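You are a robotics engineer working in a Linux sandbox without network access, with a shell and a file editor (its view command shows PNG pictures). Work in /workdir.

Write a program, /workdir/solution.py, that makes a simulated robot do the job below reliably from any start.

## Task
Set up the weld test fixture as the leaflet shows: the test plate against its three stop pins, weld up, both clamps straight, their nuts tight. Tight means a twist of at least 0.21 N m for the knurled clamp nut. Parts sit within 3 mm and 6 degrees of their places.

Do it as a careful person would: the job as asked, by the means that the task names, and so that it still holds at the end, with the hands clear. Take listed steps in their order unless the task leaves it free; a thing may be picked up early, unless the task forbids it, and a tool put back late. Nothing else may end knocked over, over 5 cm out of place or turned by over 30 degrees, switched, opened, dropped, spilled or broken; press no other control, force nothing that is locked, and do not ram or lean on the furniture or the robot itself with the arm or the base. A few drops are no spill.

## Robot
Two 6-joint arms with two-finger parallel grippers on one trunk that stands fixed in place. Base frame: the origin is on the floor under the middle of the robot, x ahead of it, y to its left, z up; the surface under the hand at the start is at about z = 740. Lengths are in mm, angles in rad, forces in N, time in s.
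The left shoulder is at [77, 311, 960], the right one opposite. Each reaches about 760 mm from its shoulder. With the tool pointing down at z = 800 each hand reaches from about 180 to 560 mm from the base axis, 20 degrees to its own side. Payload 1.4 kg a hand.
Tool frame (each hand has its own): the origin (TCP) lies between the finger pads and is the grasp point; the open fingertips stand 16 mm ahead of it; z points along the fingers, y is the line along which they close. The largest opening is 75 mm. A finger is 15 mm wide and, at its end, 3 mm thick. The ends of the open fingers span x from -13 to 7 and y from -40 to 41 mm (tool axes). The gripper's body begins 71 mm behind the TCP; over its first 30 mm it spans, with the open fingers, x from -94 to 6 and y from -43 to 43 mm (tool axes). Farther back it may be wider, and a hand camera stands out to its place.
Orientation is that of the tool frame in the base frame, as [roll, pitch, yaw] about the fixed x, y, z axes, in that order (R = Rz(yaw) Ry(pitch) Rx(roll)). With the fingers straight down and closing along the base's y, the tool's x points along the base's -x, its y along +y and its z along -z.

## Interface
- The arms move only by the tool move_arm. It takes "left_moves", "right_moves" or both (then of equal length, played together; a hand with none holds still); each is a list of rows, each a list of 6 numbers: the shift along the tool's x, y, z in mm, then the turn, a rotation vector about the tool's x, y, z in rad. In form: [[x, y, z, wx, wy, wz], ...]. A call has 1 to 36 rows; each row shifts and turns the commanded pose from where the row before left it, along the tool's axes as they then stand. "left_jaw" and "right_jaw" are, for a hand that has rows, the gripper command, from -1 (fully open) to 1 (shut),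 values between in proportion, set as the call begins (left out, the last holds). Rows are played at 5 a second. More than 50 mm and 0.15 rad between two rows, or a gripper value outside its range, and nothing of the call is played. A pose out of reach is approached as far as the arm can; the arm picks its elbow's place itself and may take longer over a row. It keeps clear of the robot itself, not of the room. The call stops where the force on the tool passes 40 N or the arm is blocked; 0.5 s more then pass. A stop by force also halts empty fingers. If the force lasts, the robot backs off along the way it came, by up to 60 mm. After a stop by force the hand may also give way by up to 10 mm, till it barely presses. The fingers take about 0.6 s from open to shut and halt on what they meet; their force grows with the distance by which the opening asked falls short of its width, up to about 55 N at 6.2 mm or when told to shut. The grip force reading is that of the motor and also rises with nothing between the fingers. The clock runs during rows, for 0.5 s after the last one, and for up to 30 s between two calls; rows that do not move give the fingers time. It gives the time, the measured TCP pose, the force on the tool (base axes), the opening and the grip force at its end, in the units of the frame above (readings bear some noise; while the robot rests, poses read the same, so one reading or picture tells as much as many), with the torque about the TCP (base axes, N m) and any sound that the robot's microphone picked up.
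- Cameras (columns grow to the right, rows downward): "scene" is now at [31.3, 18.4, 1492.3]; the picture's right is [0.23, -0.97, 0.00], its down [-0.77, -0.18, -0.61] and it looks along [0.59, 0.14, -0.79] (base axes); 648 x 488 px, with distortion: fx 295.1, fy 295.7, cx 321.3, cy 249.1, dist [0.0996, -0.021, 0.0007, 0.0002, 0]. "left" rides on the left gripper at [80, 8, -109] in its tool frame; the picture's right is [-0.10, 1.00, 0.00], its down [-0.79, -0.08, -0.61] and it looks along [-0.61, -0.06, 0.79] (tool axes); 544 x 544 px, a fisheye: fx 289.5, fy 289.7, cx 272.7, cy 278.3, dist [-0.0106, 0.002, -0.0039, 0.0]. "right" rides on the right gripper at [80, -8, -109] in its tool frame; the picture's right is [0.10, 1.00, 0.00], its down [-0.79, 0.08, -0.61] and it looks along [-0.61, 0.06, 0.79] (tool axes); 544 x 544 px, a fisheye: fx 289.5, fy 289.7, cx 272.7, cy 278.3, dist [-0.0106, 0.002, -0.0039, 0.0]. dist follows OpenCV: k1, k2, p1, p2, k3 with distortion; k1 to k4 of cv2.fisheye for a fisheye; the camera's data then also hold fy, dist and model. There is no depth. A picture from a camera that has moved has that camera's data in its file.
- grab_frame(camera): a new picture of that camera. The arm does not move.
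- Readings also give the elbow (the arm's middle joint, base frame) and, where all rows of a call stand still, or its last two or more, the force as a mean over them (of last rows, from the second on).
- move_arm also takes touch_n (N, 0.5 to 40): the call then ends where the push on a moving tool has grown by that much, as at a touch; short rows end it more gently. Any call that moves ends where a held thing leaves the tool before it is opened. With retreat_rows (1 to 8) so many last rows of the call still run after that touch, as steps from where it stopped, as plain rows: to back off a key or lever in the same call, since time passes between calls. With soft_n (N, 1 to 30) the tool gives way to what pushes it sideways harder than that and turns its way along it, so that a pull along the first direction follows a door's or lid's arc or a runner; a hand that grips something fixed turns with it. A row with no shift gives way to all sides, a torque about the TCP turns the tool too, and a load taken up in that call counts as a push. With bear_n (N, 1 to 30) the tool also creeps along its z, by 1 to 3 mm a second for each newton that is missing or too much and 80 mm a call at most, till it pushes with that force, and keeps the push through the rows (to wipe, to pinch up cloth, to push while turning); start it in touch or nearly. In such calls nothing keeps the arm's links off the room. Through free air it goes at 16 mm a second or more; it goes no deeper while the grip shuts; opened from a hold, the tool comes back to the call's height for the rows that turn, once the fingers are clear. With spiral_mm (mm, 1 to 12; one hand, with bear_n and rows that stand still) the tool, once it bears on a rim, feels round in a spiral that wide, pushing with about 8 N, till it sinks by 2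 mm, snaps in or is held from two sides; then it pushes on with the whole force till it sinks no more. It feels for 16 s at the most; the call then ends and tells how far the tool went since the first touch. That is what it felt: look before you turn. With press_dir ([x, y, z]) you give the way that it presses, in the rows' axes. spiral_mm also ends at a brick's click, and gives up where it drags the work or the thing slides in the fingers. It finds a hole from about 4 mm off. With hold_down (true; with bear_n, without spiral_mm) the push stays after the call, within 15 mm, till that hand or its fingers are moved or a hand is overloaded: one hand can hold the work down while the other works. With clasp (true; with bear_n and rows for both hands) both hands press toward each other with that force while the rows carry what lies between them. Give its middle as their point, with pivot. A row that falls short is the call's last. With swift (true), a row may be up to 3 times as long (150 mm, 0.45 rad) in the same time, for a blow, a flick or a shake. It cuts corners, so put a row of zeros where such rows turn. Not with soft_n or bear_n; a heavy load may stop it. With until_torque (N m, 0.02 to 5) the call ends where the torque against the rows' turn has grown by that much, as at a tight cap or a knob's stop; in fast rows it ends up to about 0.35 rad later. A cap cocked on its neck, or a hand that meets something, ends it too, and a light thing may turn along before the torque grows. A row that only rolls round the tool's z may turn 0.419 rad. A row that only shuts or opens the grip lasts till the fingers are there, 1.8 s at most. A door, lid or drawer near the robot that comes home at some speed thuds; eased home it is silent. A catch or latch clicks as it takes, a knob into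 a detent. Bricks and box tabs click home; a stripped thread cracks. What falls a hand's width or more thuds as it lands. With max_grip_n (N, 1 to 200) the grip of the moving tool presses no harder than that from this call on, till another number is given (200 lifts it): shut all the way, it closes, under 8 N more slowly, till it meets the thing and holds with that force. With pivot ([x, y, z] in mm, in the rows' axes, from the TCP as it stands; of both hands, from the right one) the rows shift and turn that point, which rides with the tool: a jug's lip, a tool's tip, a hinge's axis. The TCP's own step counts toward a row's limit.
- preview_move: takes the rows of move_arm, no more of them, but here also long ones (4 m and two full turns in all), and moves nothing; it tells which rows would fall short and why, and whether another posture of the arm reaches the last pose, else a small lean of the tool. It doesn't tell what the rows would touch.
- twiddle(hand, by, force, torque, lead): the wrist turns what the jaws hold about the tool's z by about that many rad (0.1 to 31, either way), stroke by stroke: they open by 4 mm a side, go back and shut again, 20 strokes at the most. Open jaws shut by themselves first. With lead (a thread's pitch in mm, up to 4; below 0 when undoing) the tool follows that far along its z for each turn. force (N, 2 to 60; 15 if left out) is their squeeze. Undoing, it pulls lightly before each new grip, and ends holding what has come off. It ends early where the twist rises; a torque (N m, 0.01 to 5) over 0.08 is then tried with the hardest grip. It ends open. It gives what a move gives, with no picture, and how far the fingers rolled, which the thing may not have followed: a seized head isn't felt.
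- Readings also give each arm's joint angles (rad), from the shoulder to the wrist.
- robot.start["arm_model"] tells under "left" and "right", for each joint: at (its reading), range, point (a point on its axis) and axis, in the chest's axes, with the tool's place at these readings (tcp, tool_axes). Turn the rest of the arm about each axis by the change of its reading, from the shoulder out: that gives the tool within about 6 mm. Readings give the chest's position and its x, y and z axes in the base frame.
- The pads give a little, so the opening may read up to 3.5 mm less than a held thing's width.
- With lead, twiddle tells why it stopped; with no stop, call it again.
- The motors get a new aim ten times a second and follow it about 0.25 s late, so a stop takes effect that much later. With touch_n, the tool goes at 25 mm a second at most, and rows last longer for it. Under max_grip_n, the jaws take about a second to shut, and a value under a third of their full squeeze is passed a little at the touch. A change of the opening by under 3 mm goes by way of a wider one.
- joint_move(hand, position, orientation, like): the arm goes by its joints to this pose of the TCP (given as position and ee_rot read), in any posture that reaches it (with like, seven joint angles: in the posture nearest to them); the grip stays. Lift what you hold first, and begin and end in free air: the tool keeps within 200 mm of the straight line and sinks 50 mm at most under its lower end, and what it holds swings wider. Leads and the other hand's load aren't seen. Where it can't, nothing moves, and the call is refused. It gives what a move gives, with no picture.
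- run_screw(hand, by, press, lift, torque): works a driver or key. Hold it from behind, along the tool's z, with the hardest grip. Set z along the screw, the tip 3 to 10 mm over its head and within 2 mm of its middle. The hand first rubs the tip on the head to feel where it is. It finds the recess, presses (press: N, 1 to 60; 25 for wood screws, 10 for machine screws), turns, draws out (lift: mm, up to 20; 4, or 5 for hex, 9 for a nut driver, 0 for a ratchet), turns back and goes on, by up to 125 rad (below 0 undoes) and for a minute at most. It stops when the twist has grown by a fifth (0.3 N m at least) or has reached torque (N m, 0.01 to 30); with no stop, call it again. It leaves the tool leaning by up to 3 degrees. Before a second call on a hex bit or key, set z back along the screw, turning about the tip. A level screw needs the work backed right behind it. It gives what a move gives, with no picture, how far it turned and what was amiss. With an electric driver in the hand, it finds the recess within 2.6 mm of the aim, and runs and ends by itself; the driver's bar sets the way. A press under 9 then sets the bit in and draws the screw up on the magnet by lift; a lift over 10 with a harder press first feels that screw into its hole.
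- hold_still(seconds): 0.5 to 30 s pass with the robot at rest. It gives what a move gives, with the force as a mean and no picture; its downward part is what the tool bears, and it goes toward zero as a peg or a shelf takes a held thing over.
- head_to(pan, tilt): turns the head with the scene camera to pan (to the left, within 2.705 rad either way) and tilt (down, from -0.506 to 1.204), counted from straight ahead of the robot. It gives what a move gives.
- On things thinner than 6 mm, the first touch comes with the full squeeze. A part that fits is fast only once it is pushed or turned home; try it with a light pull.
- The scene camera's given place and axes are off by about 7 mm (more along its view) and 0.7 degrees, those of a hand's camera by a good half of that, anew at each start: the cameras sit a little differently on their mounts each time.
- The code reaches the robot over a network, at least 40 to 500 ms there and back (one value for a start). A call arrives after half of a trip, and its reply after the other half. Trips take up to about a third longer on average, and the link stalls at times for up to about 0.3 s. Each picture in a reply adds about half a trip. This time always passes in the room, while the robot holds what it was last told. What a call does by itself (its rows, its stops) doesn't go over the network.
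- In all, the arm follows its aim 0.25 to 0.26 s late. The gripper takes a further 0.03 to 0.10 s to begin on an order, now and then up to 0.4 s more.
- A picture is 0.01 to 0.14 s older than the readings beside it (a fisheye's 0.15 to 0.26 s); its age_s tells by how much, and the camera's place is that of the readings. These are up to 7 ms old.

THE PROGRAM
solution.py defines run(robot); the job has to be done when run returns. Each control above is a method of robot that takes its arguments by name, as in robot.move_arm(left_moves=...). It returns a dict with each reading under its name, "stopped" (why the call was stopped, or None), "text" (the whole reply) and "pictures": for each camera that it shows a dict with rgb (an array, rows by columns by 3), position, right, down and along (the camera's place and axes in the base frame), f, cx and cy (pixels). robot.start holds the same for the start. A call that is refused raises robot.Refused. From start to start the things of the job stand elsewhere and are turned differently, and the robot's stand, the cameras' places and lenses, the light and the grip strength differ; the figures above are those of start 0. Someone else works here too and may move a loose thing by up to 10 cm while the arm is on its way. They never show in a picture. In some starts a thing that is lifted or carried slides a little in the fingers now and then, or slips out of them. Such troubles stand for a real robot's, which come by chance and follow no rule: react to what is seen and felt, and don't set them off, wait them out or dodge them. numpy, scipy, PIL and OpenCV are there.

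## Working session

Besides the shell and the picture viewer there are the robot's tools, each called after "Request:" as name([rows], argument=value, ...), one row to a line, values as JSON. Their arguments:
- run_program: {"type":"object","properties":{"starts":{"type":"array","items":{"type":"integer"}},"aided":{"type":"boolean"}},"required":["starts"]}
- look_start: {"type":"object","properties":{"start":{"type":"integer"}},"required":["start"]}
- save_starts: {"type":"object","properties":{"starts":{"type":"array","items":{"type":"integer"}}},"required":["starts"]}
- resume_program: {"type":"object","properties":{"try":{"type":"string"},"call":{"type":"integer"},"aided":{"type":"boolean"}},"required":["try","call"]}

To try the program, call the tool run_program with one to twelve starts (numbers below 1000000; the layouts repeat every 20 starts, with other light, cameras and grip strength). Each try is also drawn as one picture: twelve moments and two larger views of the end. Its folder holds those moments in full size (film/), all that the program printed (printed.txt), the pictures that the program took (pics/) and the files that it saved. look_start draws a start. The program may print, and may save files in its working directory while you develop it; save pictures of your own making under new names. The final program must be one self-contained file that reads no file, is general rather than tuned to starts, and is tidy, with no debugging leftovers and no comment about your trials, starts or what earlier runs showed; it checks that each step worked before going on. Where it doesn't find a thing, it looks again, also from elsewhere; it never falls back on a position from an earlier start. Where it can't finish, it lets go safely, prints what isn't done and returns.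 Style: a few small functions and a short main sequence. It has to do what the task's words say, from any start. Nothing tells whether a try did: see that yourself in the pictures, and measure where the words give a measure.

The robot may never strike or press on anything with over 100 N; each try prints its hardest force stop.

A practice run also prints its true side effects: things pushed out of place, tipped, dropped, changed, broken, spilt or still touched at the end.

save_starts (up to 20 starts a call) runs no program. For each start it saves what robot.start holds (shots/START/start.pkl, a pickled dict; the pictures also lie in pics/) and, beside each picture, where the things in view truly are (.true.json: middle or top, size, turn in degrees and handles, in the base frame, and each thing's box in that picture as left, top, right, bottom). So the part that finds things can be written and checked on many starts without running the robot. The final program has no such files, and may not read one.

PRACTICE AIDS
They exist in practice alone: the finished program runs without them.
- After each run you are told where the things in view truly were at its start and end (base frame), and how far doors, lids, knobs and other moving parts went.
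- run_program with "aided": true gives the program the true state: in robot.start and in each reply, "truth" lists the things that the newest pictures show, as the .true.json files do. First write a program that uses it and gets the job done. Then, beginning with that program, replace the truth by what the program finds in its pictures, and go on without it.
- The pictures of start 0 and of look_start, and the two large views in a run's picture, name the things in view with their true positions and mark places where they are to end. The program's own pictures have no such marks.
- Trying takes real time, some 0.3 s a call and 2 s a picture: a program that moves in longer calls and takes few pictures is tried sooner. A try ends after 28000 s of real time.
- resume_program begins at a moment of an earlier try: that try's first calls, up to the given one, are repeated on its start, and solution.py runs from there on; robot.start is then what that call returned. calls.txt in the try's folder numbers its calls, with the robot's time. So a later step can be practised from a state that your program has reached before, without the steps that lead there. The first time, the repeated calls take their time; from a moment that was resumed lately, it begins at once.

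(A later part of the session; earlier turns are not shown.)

```bash
cd /workdir; cat lg; for s in 93 82 98; do echo "== $s"; n=$(grep -n "STEP shield" runs/021_start$s/log.txt | cut -d: -f1); tail -n +$n runs/021_start$s/log.txt | grep -vE "look |travel|refit|watch" | head -75 | cut -c1-170; done
```

```text
#!/bin/bash
# lg RUN from to [extra grep -v patterns]
awk -v a=$2 -v b=$3 '$1+0>=a && $1+0<=b' runs/$1/log.txt | grep -v -E "${4:-travel|watch| look|find nut|MOVED nut|presence|short|CHECKP}" | cut -c1-170
== 93
782 STEP shield [70.6  0.   0. ]
782   shield plan 8.0 turn 13 [ 686 -194  806] h-50 t63
792   at grasp [ 0.3 -0.4 -1.8  0.1 -0.1 -0.1] [ 7.9  4.1 -1.9]
793   closed [ 2.9  1.9  1.1  1.1 -0.7 -0. ] [-6.8 -3.2  0.1] 2.3
796   DRAG [-10.   0.   0.] [-8.   1.1] [6.9 3.8 0.7]
797   lean [  0.    0.   13.   -0.1 -22.    0. ]
804   measure shield 1.5 0 0 0.82/80 [ 0.2 -4.9 -1.7 -0.6 -0.3  0.2]
805   lodge [2. 7. 5.] 4.0 -0.7 -> [2.4 6.8 1.3] [ 3.8  0.5 -1.1] [-5.9 -1.2  1.6]
808   measure shield 1.0 0 0 0.79/74 [ 0.2 -0.1 -0.  -0.  -0.1  0. ]
809   lodge [3.2 7.3 3. ] 4.0 -0.7 -> [4.2 6.5 1. ] [ 3.9  0.2 -1.1] [ 9.7  2.5 -0.5]
810   lodge [2.8 7.5 1. ] 4.0 -0.7 -> [3.1 8.9 0.1] [ 4.2  0.3 -0.7] [-6.9 -1.7 -0.3]
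811   lodge [ 3.1  6.4 -1. ] 4.0 -0.7 -> [ 2.5  8.4 -1.5] [ 4.1  0.6 -0.7] [-8.9 -1.6 -0.4]
812   lodge [ 3.6  5.6 -3. ] 4.0 -0.7 -> [ 3.4  6.5 -3.6] [ 4.   0.7 -0.8] [-6.9 -1.2  1.1]
813   lodge [ 3.7  5.9 -5. ] 4.0 -0.7 -> [ 3.3  7.3 -4.3] [ 4.3  0.5 -0.7] [5.3 0.4 2.2]
814   lodge [ 1.7  5.9 -6.3] 4.0 -0.7 -> [ 2.6  8.9 -4.4] [ 4.6 -0.  -0.3] [6.3 1.6 1.3]
815   lodge [-0.3  5.9 -6.7] 4.0 -0.7 -> [ 2.6  8.8 -4.2] [ 4.8 -0.4 -0.3] [6.6 1.4 1.4]
816   lodge [-2.3  5.9 -7. ] 4.0 -0.7 -> [ 1.8  9.5 -4.1] [ 4.6 -1.  -0.4] [ 8.2 -0.4 -0.1]
817   lodge [-4.3  5.9 -7.4] 4.0 -0.7 -> [ 1.4  9.4 -4.3] [ 4.7 -1.8 -0.2] [ 8.1  1.2 -0.3]
818   lodge [-6.3  5.9 -8. ] 4.0 -0.7 -> [ 1.5  8.8 -3.8] [ 4.7 -2.4 -0.4] [ 8.4  2.2 -1.4]
819   lodge [-1.1  5.9 -9. ] 4.0 -0.7 -> [ 1.5  8.9 -4.9] [ 4.6 -0.8 -0.3] [-9.3 -2.   1.9]
820   lodge [-1.1  5.9 -9. ] 4.0 -0.7 -> [ 1.7  8.8 -4.9] [ 4.6 -0.8 -0.3] [-9.6 -2.3  2.5]
821   lodge [-1.1 -5.  -9. ] 4.0 -0.7 -> [ 3.1  3.2 -4.3] [ 5.5 -1.5  0.5] [5.2 2.8 0. ]
822   lodge [-1.1 -4.6 -9. ] 3 0 -> [ 3.6 -0.8 -4.2] [ 4.1 -1.3  0.6] [7.5 1.4 0.6]
823   lodge [-1.1 -4.2 -9. ] 2 -0.7 -> [ 2.1  2.4 -3.8] [ 3.  -1.1  0.3] [10.7  2.   0.1]
824   lodge [-1.1 -3.8 -9. ] 1.5 1 -> [ 3.5 -0.2 -4.3] [ 2.3 -1.   1. ] [-7.3  0.1  0.8]
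825   lodge [-1.1 -3.4 -9. ] 0.5 -0.7 -> [ 2.3  2.6 -3.5] [ 1.4 -1.1  0.2] [12.5  1.7 -1.3]
826   lodge [-1.1 -3.  -9. ] 0 1 -> [ 2.7  1.4 -3.9] [ 1.1 -0.8  1. ] [-7.6 -1.3  1.4]
827   lodge [-1.1 -2.6 -9. ] 0 0 -> [ 2.5  2.6 -3.5] [ 1.2 -1.1  1. ] [11.6  1.9 -0.3]
830   measure shield 1.0 0 0 0.71/50 [ 0.5  0.   0.3  0.3 -0.1 -0.2]
830      seen [-72.1  -0.3  -3.2  77.8  -0.    1.2]
830   straddle 3.5017345633931973 [701  -9 825] h70 t71
833   uprighted [-0.8  1.3 -0.8  0.3 -0.3  0.6] [ 7.9  1.1 -0.7]
836   ends [-70.7  -0.1  -2.1  78.7   0.3  12.1] [-0.1  4.   5.   5.4 -3.1  0. ]
836   straddle 3.5053028106661075 [701  -9 825] h70 t71
838   ends [-70.7  -0.1  -1.9  78.7   0.3  12.1] [-0.1  4.   5.1  5.4 -3.2 -0. ]
839   slid [-0. -8.  0.] [-1.2 -2.1  3.5  0.7 -3.5  3.8] 8.4 [ 7.6  3.6 -0.3]
843   ends [-69.7  -0.1  -1.5  79.5  -0.4  13.4] [ 0.3  4.9  6.   5.7 -0.1 -0.1]
844   slid [-0.1 -8.9  0. ] [-0.5 -2.5  3.5  0.8 -3.7  3.9] 8.4 [5.8 3.5 0.6]
848   ends [-68.9  -0.1  -1.3  80.4  -0.   13.8] [ 0.1  5.7  6.2  5.8 -0.   0. ]
849   slid [-0.1 -9.7  0. ] [-0.4 -3.7  4.6  1.  -3.1  3.3] 8.0 [14.7  6.4 -0.2]
853   ends [-68.2  -0.1  -1.3  81.1   0.2  13.8] [0.  6.5 6.2 5.8 0.2 0.1]
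854   slid [ -0.1 -10.5   0. ] [ 0.1 -4.4  3.4  0.8 -3.1  3.4] 8.4 [ 9.   5.6 -0.2]
858   ends [-68.5  -0.   -1.4  80.8   0.   13.6] [0.  6.2 6.1 5.7 0.1 0. ]
859   slid [ -0.1 -10.2   0. ] [-0.2 -2.9  3.3  1.2 -3.3  4. ] 8.0 [-14.5  -1.    1.4]
863   ends [-68.3   0.2  -1.3  81.    0.   13.6] [-0.1  6.3  6.1  5.7  0.2 -0.1]
864   slid [ -0.1 -10.3   0. ] [ 1.1 -4.2  2.9  0.8 -3.   3.2] 8.4 [13.5  7.3 -1.2]
868   ends [-68.4   1.   -1.6  80.8  -0.7  13.8] [-0.2  6.2  6.1  5.9  2.8 -0.5]
869   slid [ -0.1 -10.2   0. ] [ 1.4 -4.4  1.5  0.6 -2.6  3. ] 8.4 [ 1.8  4.1 -0.1]
873   ends [-68.6   0.9  -1.5  80.6  -0.5  13.7] [-0.2  6.   6.1  5.8  2.  -0.4]
874   slid [ -0.1 -10.    0. ] [ 0.3 -3.9 -0.4  0.6 -2.4  3.5] 8.0 [-8.9  0.5  0.3]
878   ends [-68.4   0.3  -1.8  80.8  -0.2  13.8] [-0.   6.2  6.   6.   2.  -0.1]
879   slid [ -0.1 -10.2   0. ] [ 0.4 -2.7  4.2  1.4 -2.8  3.7] 8.4 [-8.   0.3  0.9]
883   ends [-68.    0.6  -1.7  81.2  -0.3  13.9] [-0.1  6.6  6.1  6.   3.  -0.2]
884   slid [ -0.1 -10.6   0. ] [ 1.1 -3.5  2.9  1.2 -2.7  3.4] 8.4 [-6.3  3.   0.1]
888   ends [-67.3   1.1  -1.5  82.   -0.6  13.7] [-0.2  7.4  6.1  5.9  2.4 -0.5]
889   slid [ -0.1 -11.4   0. ] [ 1.1 -5.3 -0.7  0.8 -1.6  2.8] 8.0 [-11.9   0.8   0.3]
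893   ends [-68.3   1.   -1.8  80.8   0.3  13.9] [-0.6  6.2  6.1  6.   2.4 -0.1]
894   slid [ -0.1 -10.2   0. ] [ 0.8 -4.   0.6  0.9 -2.4  3.1] 8.4 [11.4  6.4 -0.5]
898   ends [-68.8   0.5  -1.5  80.4  -0.3  13.6] [-0.1  5.8  6.1  5.8  2.7 -0.2]
899   slid [-0.1 -9.8  0. ] [ 1.2 -2.8  2.3  1.1 -3.2  3.7] 8.0 [9.5 4.3 0.1]
903   ends [-68.3   1.1  -1.5  80.9  -0.6  13.7] [-0.2  6.3  6.1  5.9  3.6 -0.5]
904   slid [ -0.1 -10.3   0. ] [ 0.5 -3.   2.3  1.3 -2.6  3.6] 8.0 [-14.7  -0.2   0. ]
908   ends [-67.4   1.1  -1.6  81.8  -0.7  13.9] [-0.2  7.2  6.2  6.   3.3 -0.5]
909   slid [ -0.1 -11.2   0. ] [ 1.7 -3.8  1.   1.2 -2.4  3.4] 8.0 [ 8.4  5.4 -0.1]
913   ends [-67.6   1.1  -1.7  81.6  -0.6  13.8] [-0.2  7.   6.   5.9  3.4 -0.5]
914   slid [ -0.1 -11.    0. ] [ 1.  -3.7  0.4  1.2 -2.   3.4] 8.0 [-10.    1.9   0.2]
918   ends [-67.7   1.   -2.1  81.4  -0.8  14. ] [-0.1  6.8  6.   6.2  3.8 -0.5]
919   slid [ -0.1 -10.8   0. ] [ 1.1 -3.   3.   1.5 -2.7  3.6] 7.6 [-9.2  0.8  0.6]
923   ends [-67.5   1.2  -1.9  81.6  -0.7  13.9] [-0.2  7.1  6.   6.1  4.2 -0.5]
924   slid [ -0.1 -11.1   0. ] [ 1.7 -3.4  1.6  1.3 -2.7  3.6] 8.0 [12.5  8.3  0.5]
928   ends [-67.7   1.1  -1.9  81.4  -0.7  13.9] [-0.2  6.8  6.   6.1  3.8 -0.5]
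929   slid [ -0.1 -10.8   0. ] [ 0.7 -3.9  0.3  1.1 -2.3  3.3] 8.0 [-2.7  2.3  0.9]
933   ends [-67.5   1.1  -1.7  81.6  -0.6  13.8] [-0.2  7.1  6.1  6.   3.3 -0.5]
934   slid [ -0.1 -11.1   0. ] [ 0.2 -4.3  0.4  1.1 -2.2  3.3] 8.0 [-5.9  3.2 -1.2]
938   ends [-68.6   0.8  -1.6  80.6   0.   13.6] [-0.4  6.   6.   5.8  2.5 -0.2]
== 82
818 STEP shield [70.6  0.   0. ]
818   shield plan 6.3 turn 11 [ 628 -234  806] h-53 t51
831   at grasp [ 0.8  0.2 -1.9  0.2  0.  -0.4] [ 2.7  0.5 -2. ]
832   closed [ 2.7  1.9  0.2  0.7 -0.9 -0.5] [-4.1 -2.2  0.1] 2.4
835   DRAG [0. 0. 0.] [ 1.2 -0.9] [-5.7 -3.2  0.7]
836   lean [  0.    0.   13.    0.1 -16.   -0. ]
841   measure shield 1.5 0 0 0.85/93 [ 0.1 -0.5  0.5 -1.4 -0.5 -0.4]
842   lodge [2. 7. 5.] 4.0 -0.7 -> [3.7 4.1 0.1] [ 3.4 -0.1 -1.3] [-1.2  0.2  0.8]
845   measure shield 1.0 0 0 0.87/94 [-0.1 -0.   0.2  0.2 -0.   0.1]
846   lodge [2. 9. 3.] 4.0 -0.7 -> [6.4 7.9 0.3] [ 3.9 -0.6 -1.1] [1.3 0.  2.3]
847   lodge [0.2 8.4 1. ] 4.0 -0.7 -> [ 6.2  9.1 -0.1] [ 4.2 -0.9 -1. ] [-9.9 -1.5  0.5]
848   lodge [-1.4  7.1 -1. ] 4.0 -0.7 -> [ 6.1  8.6 -0. ] [ 4.5 -1.4 -0.7] [5.3 2.1 2.5]
849   lodge [-3.   6.2 -3. ] 4.0 -0.7 -> [ 5.7  9.2 -0.2] [ 4.8 -1.8 -0.6] [8.3 1.3 3.4]
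850   lodge [-4.3  4.9 -4.8] 4.0 -0.7 -> [ 5.6  9.3 -0.7] [ 5.1 -2.1 -0.4] [6.8 1.1 3.9]
851   lodge [-6.3  4.9 -5.7] 4.0 -0.7 -> [ 5.8  9.1 -0.5] [ 5.1 -2.6 -0.3] [5.3 0.1 2.3]
852   lodge [-8.3  4.9 -6.1] 4.0 -0.7 -> [ 5.4  8.9 -0.6] [ 5.1 -3.2 -0.5] [ 5.5 -0.4  2.3]
853   lodge [-10.3   4.9  -6.7] 4.0 -0.7 -> [ 5.   9.1 -0.5] [ 5.1 -3.6 -0.4] [ 6.  -0.1  2.3]
854   lodge [-12.3   4.9  -7.1] 4.0 -0.7 -> [ 4.   9.3 -0.6] [ 5.1 -3.8 -0.3] [5.7 0.1 2. ]
855   lodge [-14.3   4.9  -7.4] 4.0 -0.7 -> [ 3.2  9.4 -0.7] [ 5.1 -4.3 -0.2] [6.2 1.1 1.7]
856   lodge [-9.8  4.9 -9. ] 4.0 -0.7 -> [ 2.   9.1 -1.7] [ 5.1 -2.9 -0.1] [-4.6 -2.2  4.6]
857   lodge [-9.8  4.9 -9. ] 4.0 -0.7 -> [ 2.3  9.2 -1.3] [ 5.2 -2.9 -0.3] [-0.9 -2.   4.1]
858   lodge [-9.8 -5.  -9. ] 4.0 -0.7 -> [ 3.   4.8 -1.1] [ 5.9 -3.1  0.3] [3.3 2.7 2.6]
859   lodge [-9.8 -4.6 -9. ] 3 0 -> [ 3.1  3.9 -1.5] [ 4.9 -3.4  0.7] [-4.  -0.2  4.4]
860   lodge [-9.8 -4.2 -9. ] 2 -0.7 -> [ 2.3  5.4 -1.6] [ 4.3 -3.4  0.4] [ 5.  -0.3  4.9]
861   lodge [-9.8 -3.8 -9. ] 1.5 1 -> [ 3.4  3.3 -1.7] [ 3.2 -2.9  1.3] [-5.9 -0.2  4. ]
862   lodge [-9.8 -3.4 -9. ] 0.5 -0.7 -> [ 2.4  5.2 -1.5] [ 2.5 -3.   0.3] [3.8 0.5 4.4]
863   lodge [-9.8 -3.  -9. ] 0 1 -> [ 2.8  4.9 -1.6] [ 1.7 -2.7  1.7] [-6.3 -0.8  3.5]
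864   lodge [-9.8 -2.6 -9. ] 0 0 -> [ 2.6  6.  -1.1] [ 1.7 -3.   1. ] [5.9 0.4 4.7]
867   measure shield 1.0 0 0 0.83/85 [ 0.2  0.3  0.4 -0.  -0.4 -0. ]
867      seen [-69.3  -3.9  -0.5  80.6  -2.8   5. ]
867   straddle 2.1475896098076195 [640 -60 825] h82 t74
870   uprighted [ 1.3  1.  -3.2 -0.4 -0.1 -0.6] [-5.3 -0.3  0.9]
875 TROUBLE the shield is not where it was ['do_step', 'set_shield', 'set_jaws', 'play']
881   presence [('rack', '0.93')]
885   find shield []
889   find shield []
891   find shield []
893   find shield []
897   find shield []
900   find shield []
903   find shield []
906   find shield []
909   find shield []
912   find shield []
915   find shield []
918   find shield []
918 TROUBLE the shield is not to be found ['do_step', 'recover', 'find_again']
922   presence [('rack', '0.93')]
926   find shield []
930   find shield []
932   find shield []
934   find shield []
938   find shield []
941   find shield []
944   find shield []
947   find shield []
950   find shield []
953   find shield []
956   find shield []
959   find shield []
959 TROUBLE the shield is not to be found ['do_step', 'recover', 'find_again']
963   presence [('rack', '0.93')]
967   find shield []
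971   find shield []
973   find shield []
975   find shield []
979   find shield []
982   find shield []
985   find shield []
988   find shield []
991   find shield []
994   find shield []
997   find shield []
1000   find shield []
1000 TROUBLE the shield is not to be found ['do_step', 'recover', 'find_again']
== 98
843 STEP shield [70.6  0.   0. ]
843   shield plan 5.5 turn -7 [ 507 -277  805] h66 t66
853   at grasp [ 0.5 -0.  -0.2 -0.4 -0.2 -0.3] [ 2.6 -2.6 -1.5]
854   closed [-0.6  0.1  0.1 -0.4 -0.2 -0.3] [ 1.4 -1.  -0.7] 2.2
857   DRAG [90.  0.  0.] [90.2  0.9] [ 2.4 -1.  -0.1]
858   lean [  0.   0.  13.   0. -10.  -0.]
863   measure shield 1.5 0 0 0.65/68 [-0.4 -2.4 -0.3 -0.1  0.3  0.1]
864   lodge [2. 7. 5.] 4.0 -0.7 -> [6.1 4.8 3.6] [ 2.9 -0.1 -0.7] [ 1.6  0.1 -1.4]
867   measure shield 1.0 0 0 0.63/65 [ 0.1 -0.2 -0.2 -0.4  0.1  0.1]
868   lodge [0.7 7.2 3. ] 4.0 -0.7 -> [4.5 4.5 1.3] [ 2.9  0.4 -1.3] [ 7.1  0.6 -2.2]
869   lodge [0.1 8.7 1. ] 4.0 -0.7 -> [4.4 8.6 1.3] [ 3.  -0.2 -0.9] [-4.9 -0.5  0.2]
870   lodge [-0.4  7.7 -1. ] 4.0 -0.7 -> [5.  7.5 0.1] [ 3.2 -0.3 -1.1] [7.4 1.2 0. ]
871   lodge [-1.3  7.4 -3. ] 4.0 -0.7 -> [ 5.7  6.5 -0.4] [ 3.4 -0.5 -1.1] [-7.9 -0.3  0. ]
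872   lodge [-2.6  7.7 -4.5] 4.0 -0.7 -> [ 5.5  7.6 -0.3] [ 3.6 -0.8 -0.8] [6.6 0.9 0.5]
873   lodge [-4.6  7.7 -4.7] 4.0 -0.7 -> [5.1 8.7 0. ] [ 3.8 -1.4 -0.8] [ 9.4  0.8 -0.7]
874   lodge [-6.6  7.7 -4.9] 4.0 -0.7 -> [4.4 8.3 0.1] [ 3.7 -1.8 -0.6] [ 8.6 -0.3  1. ]
875   lodge [-8.6  7.7 -5.2] 4.0 -0.7 -> [ 2.5  9.  -0.3] [ 3.8 -1.9 -0.5] [6.4 0.1 0.1]
876   lodge [-10.6   7.7  -5.6] 4.0 -0.7 -> [ 0.7  9.1 -0.6] [ 4.  -2.  -0.5] [6.5 0.4 0.6]
877   lodge [-12.6   7.7  -6. ] 4.0 -0.7 -> [-0.6  7.9 -3.6] [ 3.6 -2.1 -0.6] [ 7.5  0.9 -1.8]
878   lodge [-11.7   7.7  -8. ] 4.0 -0.7 -> [-0.8  7.8 -3.8] [ 3.6 -1.9 -0.6] [-4.6  0.7  0.2]
879   lodge [-11.7   7.7  -9. ] 4.0 -0.7 -> [-0.2  7.8 -4.5] [ 3.5 -2.  -0.6] [11.9  0.8 -0.6]
880   lodge [-11.7  -5.   -9. ] 4.0 -0.7 -> [ 0.8 -4.1 -5.9] [ 3.3 -2.2 -0.6] [ 2.8  1.5 -0.4]
881   lodge [-11.7  -4.6  -9. ] 3 0 -> [ 0.3 -3.  -5.5] [ 2.7 -2.7  0. ] [ 1.4  0.3 -1.6]
882   lodge [-11.7  -4.2  -9. ] 2 -0.7 -> [-0.3 -1.8 -5. ] [ 1.8 -2.5 -0.4] [ 7.6 -0.2 -1.6]
883   lodge [-11.7  -3.8  -9. ] 1.5 1 -> [ 0.5 -4.2 -4.5] [ 1.1 -2.   0.5] [-4.8  1.4  0.1]
884   lodge [-11.7  -3.4  -9. ] 0.5 -0.7 -> [-0.1 -1.6 -5.7] [ 0.4 -2.3  0. ] [ 4.3 -0.5 -1.9]
885   lodge [-11.7  -3.   -9. ] 0 1 -> [ 0.1 -2.2 -5.6] [-0.1 -2.1  0.8] [ 4.5  0.  -0.1]
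886   lodge [-11.7  -2.6  -9. ] 0 0 -> [-0.  -1.  -6.1] [-0.3 -2.1  0.4] [11.7 -0.5 -0.2]
889   measure shield 1.0 0 0 0.71/47 [ 1.3  0.1 -2.9  0.5 -0.1 -0.2]
889      seen [-75.4   0.1  -9.2  74.6   0.5  -8.9]
889   straddle 2.114374670614512 [653 -54 825] h84 t74
892   uprighted [ 4.3  1.5  0.3 -0.3 -0.5 -0.1] [10.1  0.9 -1.9]
895   ends [-73.7   0.1  -2.7  76.3  -0.4  -2.1] [ 0.1  1.3 -2.4  0.2  2.  -0.2]
895   straddle 2.132669797782908 [653 -54 825] h84 t74
897   ends [-73.7  -0.3  -2.7  76.3  -0.6  -2. ] [ 0.5  1.3 -2.3  0.3  1.6 -0.1]
901   ends [-73.8  -0.2  -2.7  76.2  -0.7  -2.1] [ 0.4  1.2 -2.4  0.2  1.7 -0.2]
905   ends [-73.9  -0.2  -2.5  76.1  -0.9  -2.1] [ 0.5  1.1 -2.3  0.1  1.5 -0.3]
909   ends [-73.7  -0.6  -2.7  76.3  -1.   -2. ] [ 0.8  1.3 -2.4  0.2  1.4 -0.1]
913   ends [-73.8  -2.2  -3.   76.2  -1.2  -2. ] [ 1.7  1.2 -2.5  0.3  1.   0.4]
918   ends [-73.7   0.1  -2.7  76.2  -3.8  -3.7] [ 1.8  1.2 -3.2 -0.3  2.3 -1.5]
928   ends [-73.9  -0.3  -2.7  76.1   0.   -2.3] [ 0.1  1.1 -2.5  0.2 -2.4  0.1]
932   ends [-73.6   0.2  -2.5  76.4   0.1  -2. ] [-0.1  1.4 -2.2  0.2  2.8 -0. ]
936   ends [-73.7  -1.8  -2.9  76.3  -0.6  -2.1] [ 1.2  1.3 -2.5  0.3  0.3  0.5]
941   ends [-73.4   0.4  -2.4  76.6   0.2  -2. ] [-0.3  1.6 -2.2  0.1  3.4 -0.1]
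951   ends [-75.1   0.6   1.7  74.8   0.1  -2.5] [-0.4 -0.2 -0.4 -1.6 -1.5 -0.2]
955   ends [-73.4  -1.   -2.7  76.6  -0.8  -1.9] [ 0.9  1.6 -2.3  0.3  1.4  0.1]
959   ends [-73.6   1.4  -3.3  76.4   1.1  -3. ] [-1.3  1.4 -3.1  0.1  2.6 -0.1]
963   ends [-73.6  -2.2  -3.1  76.4  -0.5  -2.3] [ 1.4  1.4 -2.7  0.3 -2.8  0.6]
967   ends [-73.7   0.2  -2.6  76.3   0.3  -2.2] [-0.2  1.3 -2.4  0.2  0.8  0. ]
972   ends [-73.8   0.7  -3.   76.2  -0.5  -3.3] [-0.1  1.2 -3.2 -0.1 -1.7 -0.5]
972   RESULT shield [-0.1  1.2 -3.2 -0.1 -1.7 -0.5]
972 CHECKPOINT shield
976   STAND [-19.4   4.9   0.    0.    0.  -21.9]
976   push stand right 26.8 mm cost 1.3 [-10   1  -5] h-5 t45
983   short -1.3
983   pushed [27.  -7.6 -0.4 -0.1  0.3 -0.1] [-4.3 -0.2  1.5]
990   STAND [ -4.3   3.1  -0.   -0.    0.  -10.7]
```

```bash
cd /workdir && cat dev/pics.py; ls runs/021_start93/pics | sed -n 1,2000p | grep png | awk -F_ '$1>=800 && $1<=850' | tr '\n' ' '; ls runs/021_start82/pics | grep png | awk -F_ '$1>=838 && $1<=890' | tr '\n' ' '; ls runs/021_start98/pics | grep png | awk -F_ '$1>=885' | tr '\n' ' '; cat dev/shield_only.py
```

```text
"""pics.py RUN:call[:x:y:w] ... -> tmp/a.png (picture taken at that call)"""
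import sys; sys.path.insert(0,'/workdir/dev')
from replay import *
import re
def picture(run,call):
    d=rundir(run); R=records(d); m=re.search(r'_D\["n0"\]=(\d+)',open(d+'/solution.py').read()); n0=int(m[1]) if m else 0
    pics=sorted(glob.glob(d+'/pics/*.png'),key=lambda p:int(os.path.basename(p).split('_')[0]))
    i=n0-1
    for n,k,r in R:
        i+=1+(r.get('extra',0) if isinstance(r,dict) else 0)
        for c in (r['pictures'] if isinstance(r,dict) else ()):
            p=next(p for p in pics if p.endswith(c+'.png')); pics.remove(p)
            if i>=call: return p,c
if __name__=='__main__':
    ims=[]
    for a in sys.argv[1:]:
        a=a.split(':'); p,c=picture(a[0],int(a[1])); im=cv2.imread(p)[...,::-1]
        if c!='scene': im=im[::-1,::-1]
        x,y,w=map(int,a[2:]) if len(a)>2 else (im.shape[1]//2,im.shape[0]//2,min(im.shape[:2]))
        sc=500/w; im=cv2.warpAffine(np.ascontiguousarray(im),np.array([[sc,0,250-x*sc],[0,sc,250-y*sc]]),(500,500),flags=cv2.INTER_CUBIC); im=((im/255)**.75*255).astype(np.uint8)
        cv2.putText(im,':'.join(a[:2]),(5,20),0,.6,(255,255,0),2); ims.append(im)
    sheet(ims,3)
802_right.png 811_right.png 819_right.png 828_right.png 836_right.png 842_left.png 843_right.png 844_left.png 845_right.png 846_left.png 847_right.png 844_right.png 853_right.png 861_right.png 870_right.png 879_left.png 880_right.png 881_left.png 882_right.png 883_left.png 884_right.png 890_right.png 1001_left.png 1002_right.png 1006_left.png 1007_right.png 1010_right.png 1016_left.png 1017_right.png 1020_left.png 1021_right.png 1024_left.png 1025_right.png 1028_left.png 1029_right.png 1032_left.png 1033_right.png 1037_left.png 1038_right.png 1042_right.png 1047_right.png 1056_right.png 892_right.png 902_left.png 903_right.png 904_left.png 905_right.png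 906_left.png 907_right.png 912_right.png 915_right.png 927_left.png 928_right.png 931_left.png 932_right.png 953_left.png 954_right.png 959_left.png 960_right.png 961_left.png 962_right.png 965_left.png 966_right.png 969_left.png 970_right.png 973_left.png 974_right.png 977_left.png 978_right.png 982_left.png 983_right.png 988_right.png 993_left.png 994_right.png 997_left.png 998_right.png STEPS = STEPS[-1:]
_assemble, _lodge = assemble, lodge
def assemble(cell):
    _D['variant'] = int(abs(cell.robot.start['left_position'][0]) * 10) % 3
    for part in [b for b in cell.things if b.kind in ("nut", "washer")]:
        try:
            if make_room(cell, part) or dislodge(cell, part):
                arm, hold, part.T, end, last = plan(cell, part, shifted(YAWS, free_spot(cell.without(part))), 0.)
                grip(cell, arm, part, hold, open_width(part), [WIDTH[part.kind]]); lift(arm, 18); put_aside(cell, arm)
        except Trouble as t: note("TROUBLE", t); free_hands(cell)
    _assemble(cell)
def lodge(cell, arm, goal):
    ok, v = _lodge(cell, arm, goal), _D.pop('variant', None)
    if ok and v is not None:
        note("VARIANT", v)
        T = arm.calibration.true_pose(arm.command); c = arm.held.T[:3, 3]; up = goal[2, 3] - c[2]
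        arm.move(shifted(T, (4, 0, up + 12)), step=3, free=False)
        N = shifted(turned(T, np.array([(2.2, -2.2, 0)[v] * DEG, 0, 0]), c), ((0, 0, 7)[v], (7, -3, 2)[v], up + (-2, -2, 1)[v]))
        arm.move(shifted(N, (4, 0, 12)), shifted(N, (4, 0, 1)), N, step=2, free=False)
    return ok
```

View /workdir/runs/021_start93/film.png

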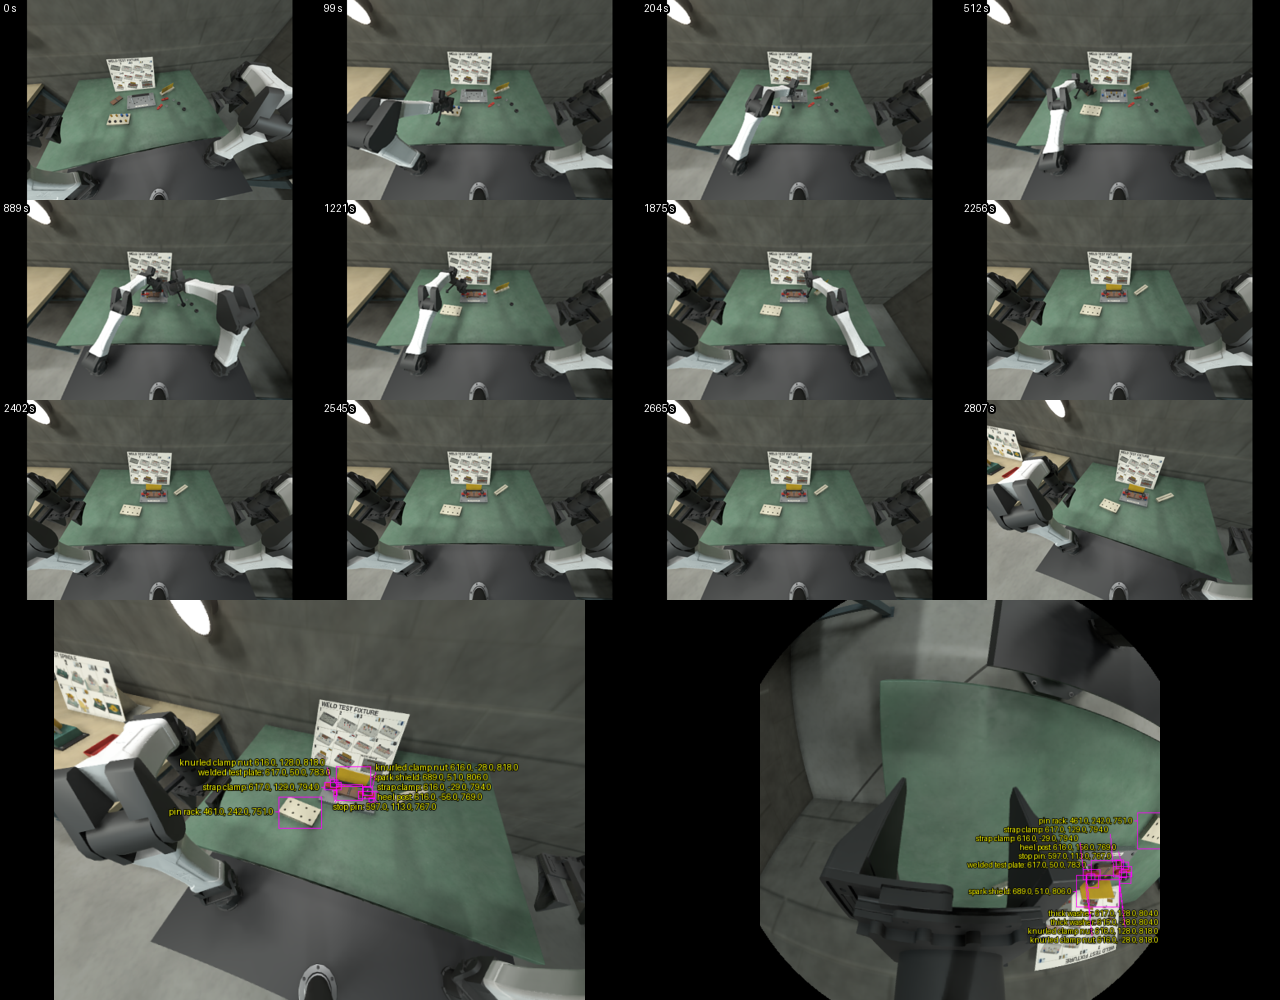

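```bash
cd /workdir && rm -f tmp/a.png && python3 dev/pics.py 021_start93:829 021_start93:830 021_start93:842 021_start93:843 021_start82:866 021_start82:867 021_start82:872 021_start82:873 021_start82:885
```

```text
(no output)
```

View /workdir/tmp/a.png

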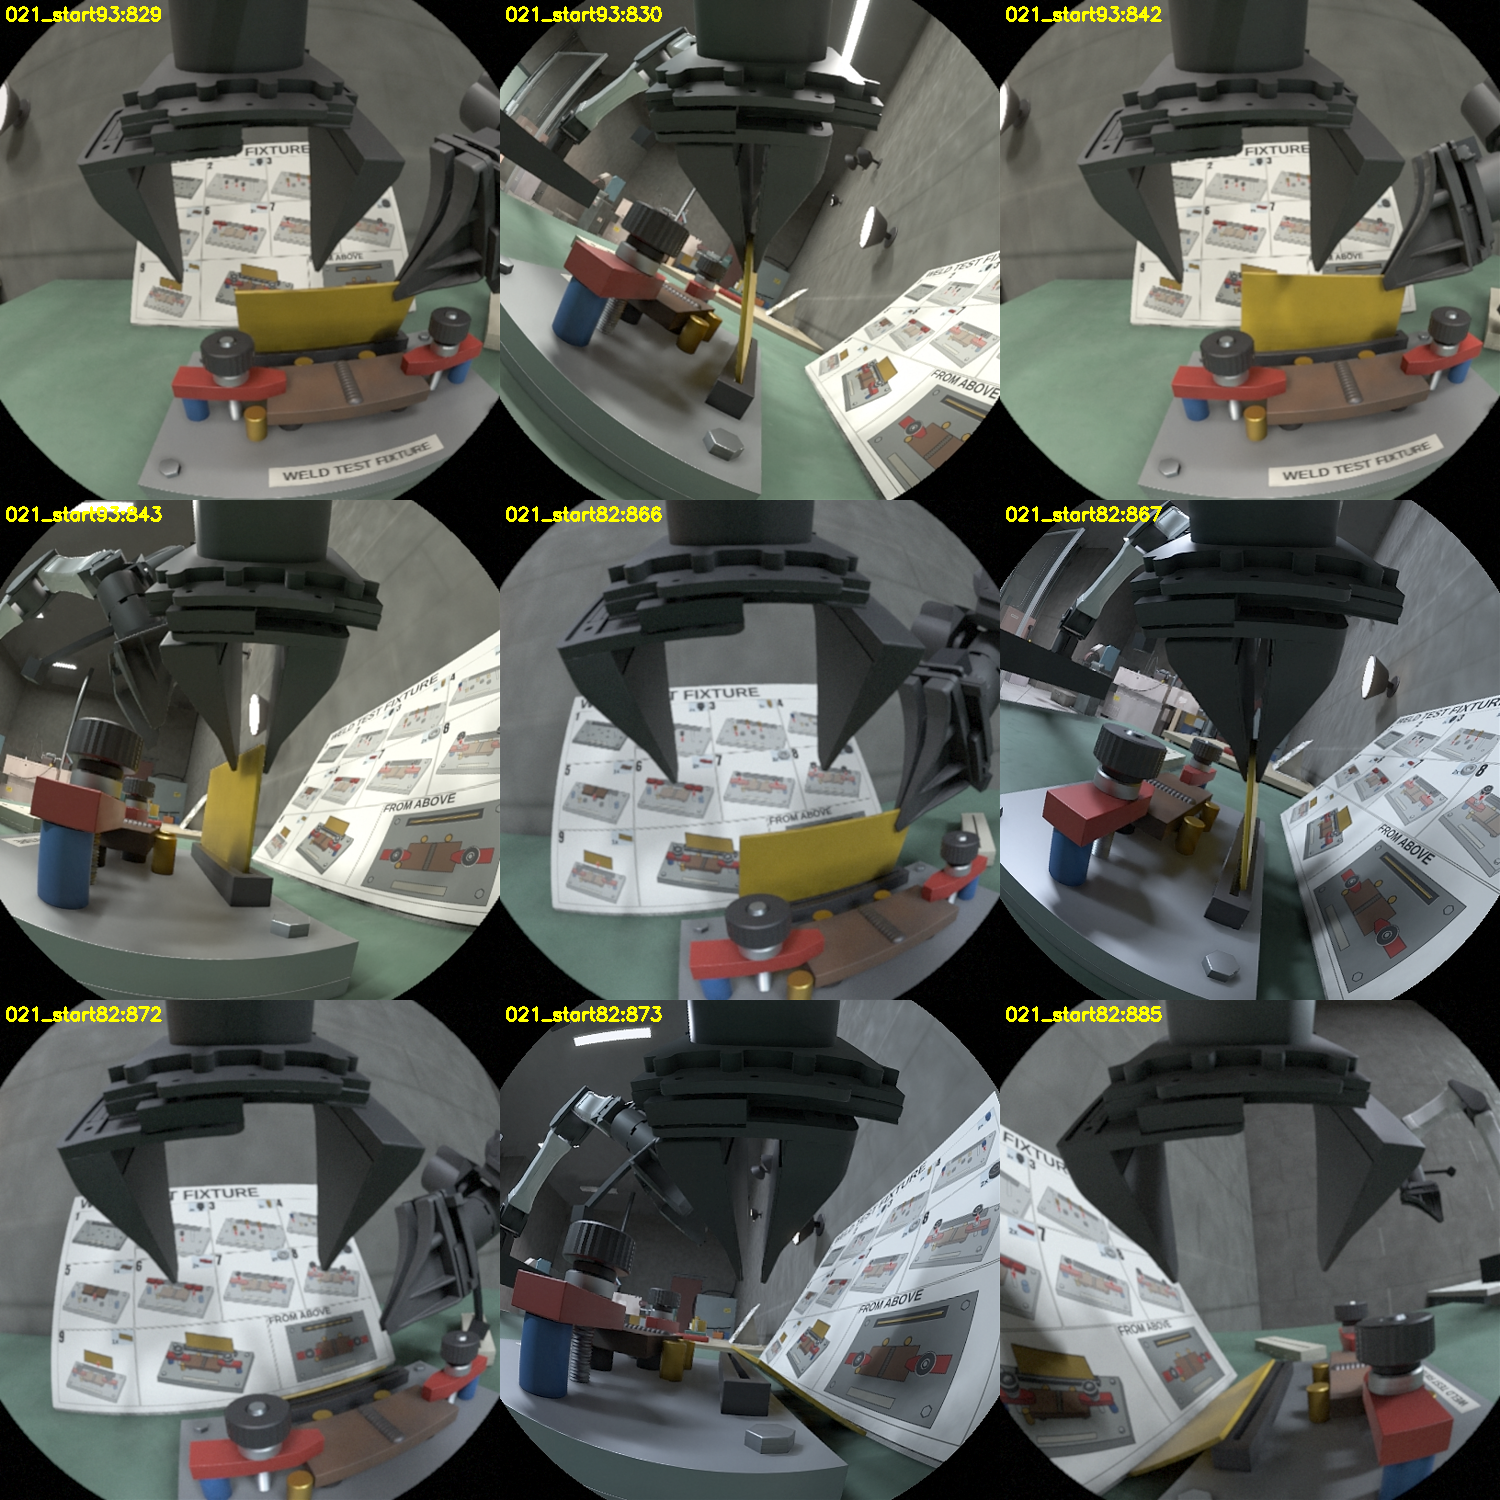

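```bash
cd /workdir && ls runs/021_start98; for d in runs/021_start* ; do echo "$d $(grep -c '  ends' $d/log.txt) | $(grep 'seen' $d/log.txt | sed 's/.*seen//' | tr '\n' ' ') | $(grep '  lean' $d/log.txt | head -1| awk '{print $(NF-2),$(NF-1)}') | $(grep '  ends' $d/log.txt | head -1 | sed 's/.*ends//; s/\].*//') | $(grep 'RESULT shield' $d/log.txt | sed 's/.*shield//')"; done; for d in runs/020_start* ; do echo "$d $(grep -c '  ends' $d/log.txt) | $(grep 'seen' $d/log.txt | sed 's/.*seen//' | tr '\n' ' ') | $(grep '  lean' $d/log.txt | head -1| awk '{print $(NF-2),$(NF-1)}') | $(grep '  ends' $d/log.txt | head -1 | sed 's/.*ends//; s/\].*//')"; done
```

```text
calls.txt
cp0062.pkl
cp0089.pkl
cp0115.pkl
cp0145.pkl
cp0175.pkl
cp0203.pkl
cp0230.pkl
cp0260.pkl
cp0288.pkl
cp0424.pkl
cp0513.pkl
cp0558.pkl
cp0587.pkl
cp0615.pkl
cp0719.pkl
cp0843.pkl
cp0972.pkl
film
film.png
log.txt
pics
printed.txt
replies.pkl
solution.py
runs/021_start82 0 |  [-69.3  -3.9  -0.5  80.6  -2.8   5. ]  | -16. -0. |  | 
runs/021_start87 11 |  [-75.7  -0.5 -11.9  74.3  -0.1 -10.3]  | 0. -8. |  [-74.7  -0.3  -1.7  75.2  -0.6  -0.  |  [ 0.3 -0.4 -1.9 -0.2  1.2 -0.1]
runs/021_start88 8 |  [-69.2  -0.3  -7.2  80.6   0.7  -1.2]  | 0. -10. |  [-67.2   3.4  -4.1  82.1   1.5  10.2 |  [ 0.7  0.7 -1.9 -0.1 -0.4 -0.1]
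runs/021_start90 6 |  [-80.3   1.7  -1.5  69.7   6.    1.3]  [-72.7   1.3  -6.1  77.1   6.7  -0. ]  | 0. -14. |  [-75.9   3.1  13.9  74.    4.7  14.  |  [-0.2 -0.4 -0.5 -0.   1.3  0.1]
runs/021_start91 6 |  [-75.8   0.2  -7.4  74.2   0.4  -7.4]  | -0. -14. |  [-76.1   0.   -1.2  73.9  -0.3  -2.4 |  [ 0.3 -0.9 -1.3 -1.   0.9  0. ]
runs/021_start92 15 |  [-74.8  -3.9  -0.1  75.2  -1.3   2.9]  | 0. -16. |  [-74.2  -0.1  -0.1  75.8  -0.1  -0.3 |  [-0.7  1.4 -0.4  0.   2.5  0.2]
runs/021_start93 31 |  [-72.1  -0.3  -3.2  77.8  -0.    1.2]  | -22. 0. |  [-70.7  -0.1  -2.1  78.7   0.3  12.1 | 
runs/021_start94 12 |  [-75.6  -0.   -4.4  74.4   0.2  -2.8]  | -16. -0. |  [-75.4  -0.4  -2.7  74.6  -0.3  -2.3 |  [ 0.1 -0.7 -2.3  0.  -0.  -0. ]
runs/021_start95 5 |  [-75.6  -0.9  -5.7  74.4   0.2  -4.3]  | 0. -8. |  [-75.8  -0.1  -0.3  74.1  -4.9  -2.8 |  [ 0.4  0.1 -0.7 -0.  -0.1  0.1]
runs/021_start97 14 |  [-75.6   0.6 -10.   74.4   0.6 -10.1]  | -8. -0. |  [-75.4  -0.8  -0.5  74.6  -1.   -0.7 |  [ 0.4  0.  -2.3  0.4  0.9  0. ]
runs/021_start98 17 |  [-75.4   0.1  -9.2  74.6   0.5  -8.9]  | 0. -10. |  [-73.7   0.1  -2.7  76.3  -0.4  -2.1 |  [-0.1  1.2 -3.2 -0.1 -1.7 -0.5]
runs/021_start99 5 |  [-75.6  -0.7  -6.8  74.3  -0.6  -4.5]  | -24. -0. |  [-75.2   0.1  -1.5  74.8  -0.3  -0.9 |  [ 0.1 -0.6 -1.1 -0.1  1.8 -0. ]
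runs/020_start60 6 |  [-75.9  -0.4  -1.4  74.1  -0.1   0.7]  | 0. -28. |  [-75.4  -1.   -2.6  74.6  -1.6  -1.4
runs/020_start61 9 |  [-74.9   0.2  -5.6  75.1   0.3  -4.1]  | -16. 0. |  [-75.5  -0.4  -0.8  74.5  -1.2  -1.2
runs/020_start62 0 |  |  | 
runs/020_start63 9 |  [-75.5  -1.4 -10.4  74.5  -0.9  -9.4]  | 0. -6. |  [-74.3   0.5  -3.4  75.7  -1.6  -4. 
runs/020_start64 7 |  [-76.    0.1  -8.3  74.    0.6  -5.5]  | -12. -0. |  [-74.6  -0.5  -3.8  75.3  -0.3  -0.6
runs/020_start65 8 |  [-75.4  -0.6  -7.9  74.5  -0.2  -7.2]  | -0. -12. |  [-74.6   0.8  -0.9  75.4  -0.1  -0.2
runs/020_start66 4 |  [-75.7  -0.9  -5.8  74.2   0.4  -2.6]  | -12. -0. |  [-75.3  -0.1  -2.8  74.7   0.3  -2.5
runs/020_start67 7 |  [-75.7  -0.4 -11.   74.3  -0.2  -9.2]  | -8. 0. |  [-75.3  -1.4  -1.3  74.7  -1.7  -1.6
runs/020_start69 8 |  [-75.6  -0.1  -6.4  74.4  -0.3  -5.8]  | -22. -0. |  [-75.6  -0.4  -1.8  74.4  -1.   -2.1
runs/020_start76 4 |  [-75.6   0.4  -7.4  74.4   0.3  -7.9]  | -14. -0. |  [-75.2  -0.4  -2.9  74.8  -0.1  -2.2
runs/020_start78 5 |  [-75.7  -0.5  -5.4  74.2   0.   -4.5]  | -0. -12. |  [-75.7  -0.2  -0.3  74.3  -0.4  -0.9
runs/020_start79 8 |  [-75.6  -0.4  -3.1  74.4  -0.2  -1.1]  | -24. 0. |  [-73.6  -0.7  -4.1  76.3  -0.9   0.7
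```

```bash
cd /workdir && rm -f tmp/a.png && python3 dev/pics.py 021_start98:971 021_start98:972 021_start98:972:260:340:200 021_start98:967:260:340:200 021_start98:941:260:340:200 021_start98:895:260:340:200; cat dev/rp2.py
```

```text
"""rp2.py RUN from to [cam|all]: like replay.py but starts at the latest checkpoint before 'from'"""
import sys; sys.path.insert(0,'/workdir/dev')
from replay import *
import base64
def replay_from(run,lo,stop,hook=None,source=None):
    d=rundir(run); g={'__name__':'sol'}; exec(source or open(d+'/solution.py').read(),g)
    g['_D'].update(replay=True,logname='/workdir/tmp/replay.log')
    c=max(int(f[-8:-4]) for f in glob.glob(d+'/cp*.pkl') if int(f[-8:-4])<lo)
    r=Replay(d,g,stop)
    while g['_D']['n']<c:
        r.i+=1; rep=r.R[r.i][2]; g['_D']['n']+=1+rep.get('extra',0)
        for cam in rep['pictures']: r.pics.remove(next(p for p in r.pics if p.endswith(cam+'.png')))
    g['RESUME']=base64.b64encode(open(d+'/cp%04d.pkl'%c,'rb').read())
    if hook: hook(g)
    try: g['_run'](r)
    except (End,Exception) as e:
        if not isinstance(e,End): import traceback; traceback.print_exc()
        tb=e.__traceback__; g['frames']={}
        while tb: g['frames'][tb.tb_frame.f_code.co_name]=tb.tb_frame.f_locals; tb=tb.tb_next
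    return g
if __name__=='__main__':
    a=sys.argv[2:]; lo,hi=int(a[0]),int(a[1]); ims=[]
    def hook(g):
        def fitted(fit,views,bodies,cam):
            if g['_D']['n']>=lo and (cam==('cam' in a) or 'all' in a) and hasattr(fit,'sets'):
                k=0
                for e in fit.sets:
                    if len(e.pixels): im=draw(e.view,e,fit.agree[k:k+len(e.pixels)]); cv2.putText(im,'%d %.2f'%(g['_D']['n'],fit.share),(5,20),0,.6,(255,255,0),2); ims.append(im)
                    k+=len(e.pixels)
        g['fitted']=fitted
    replay_from(sys.argv[1],lo,hi,hook); sheet(ims[:16])
```

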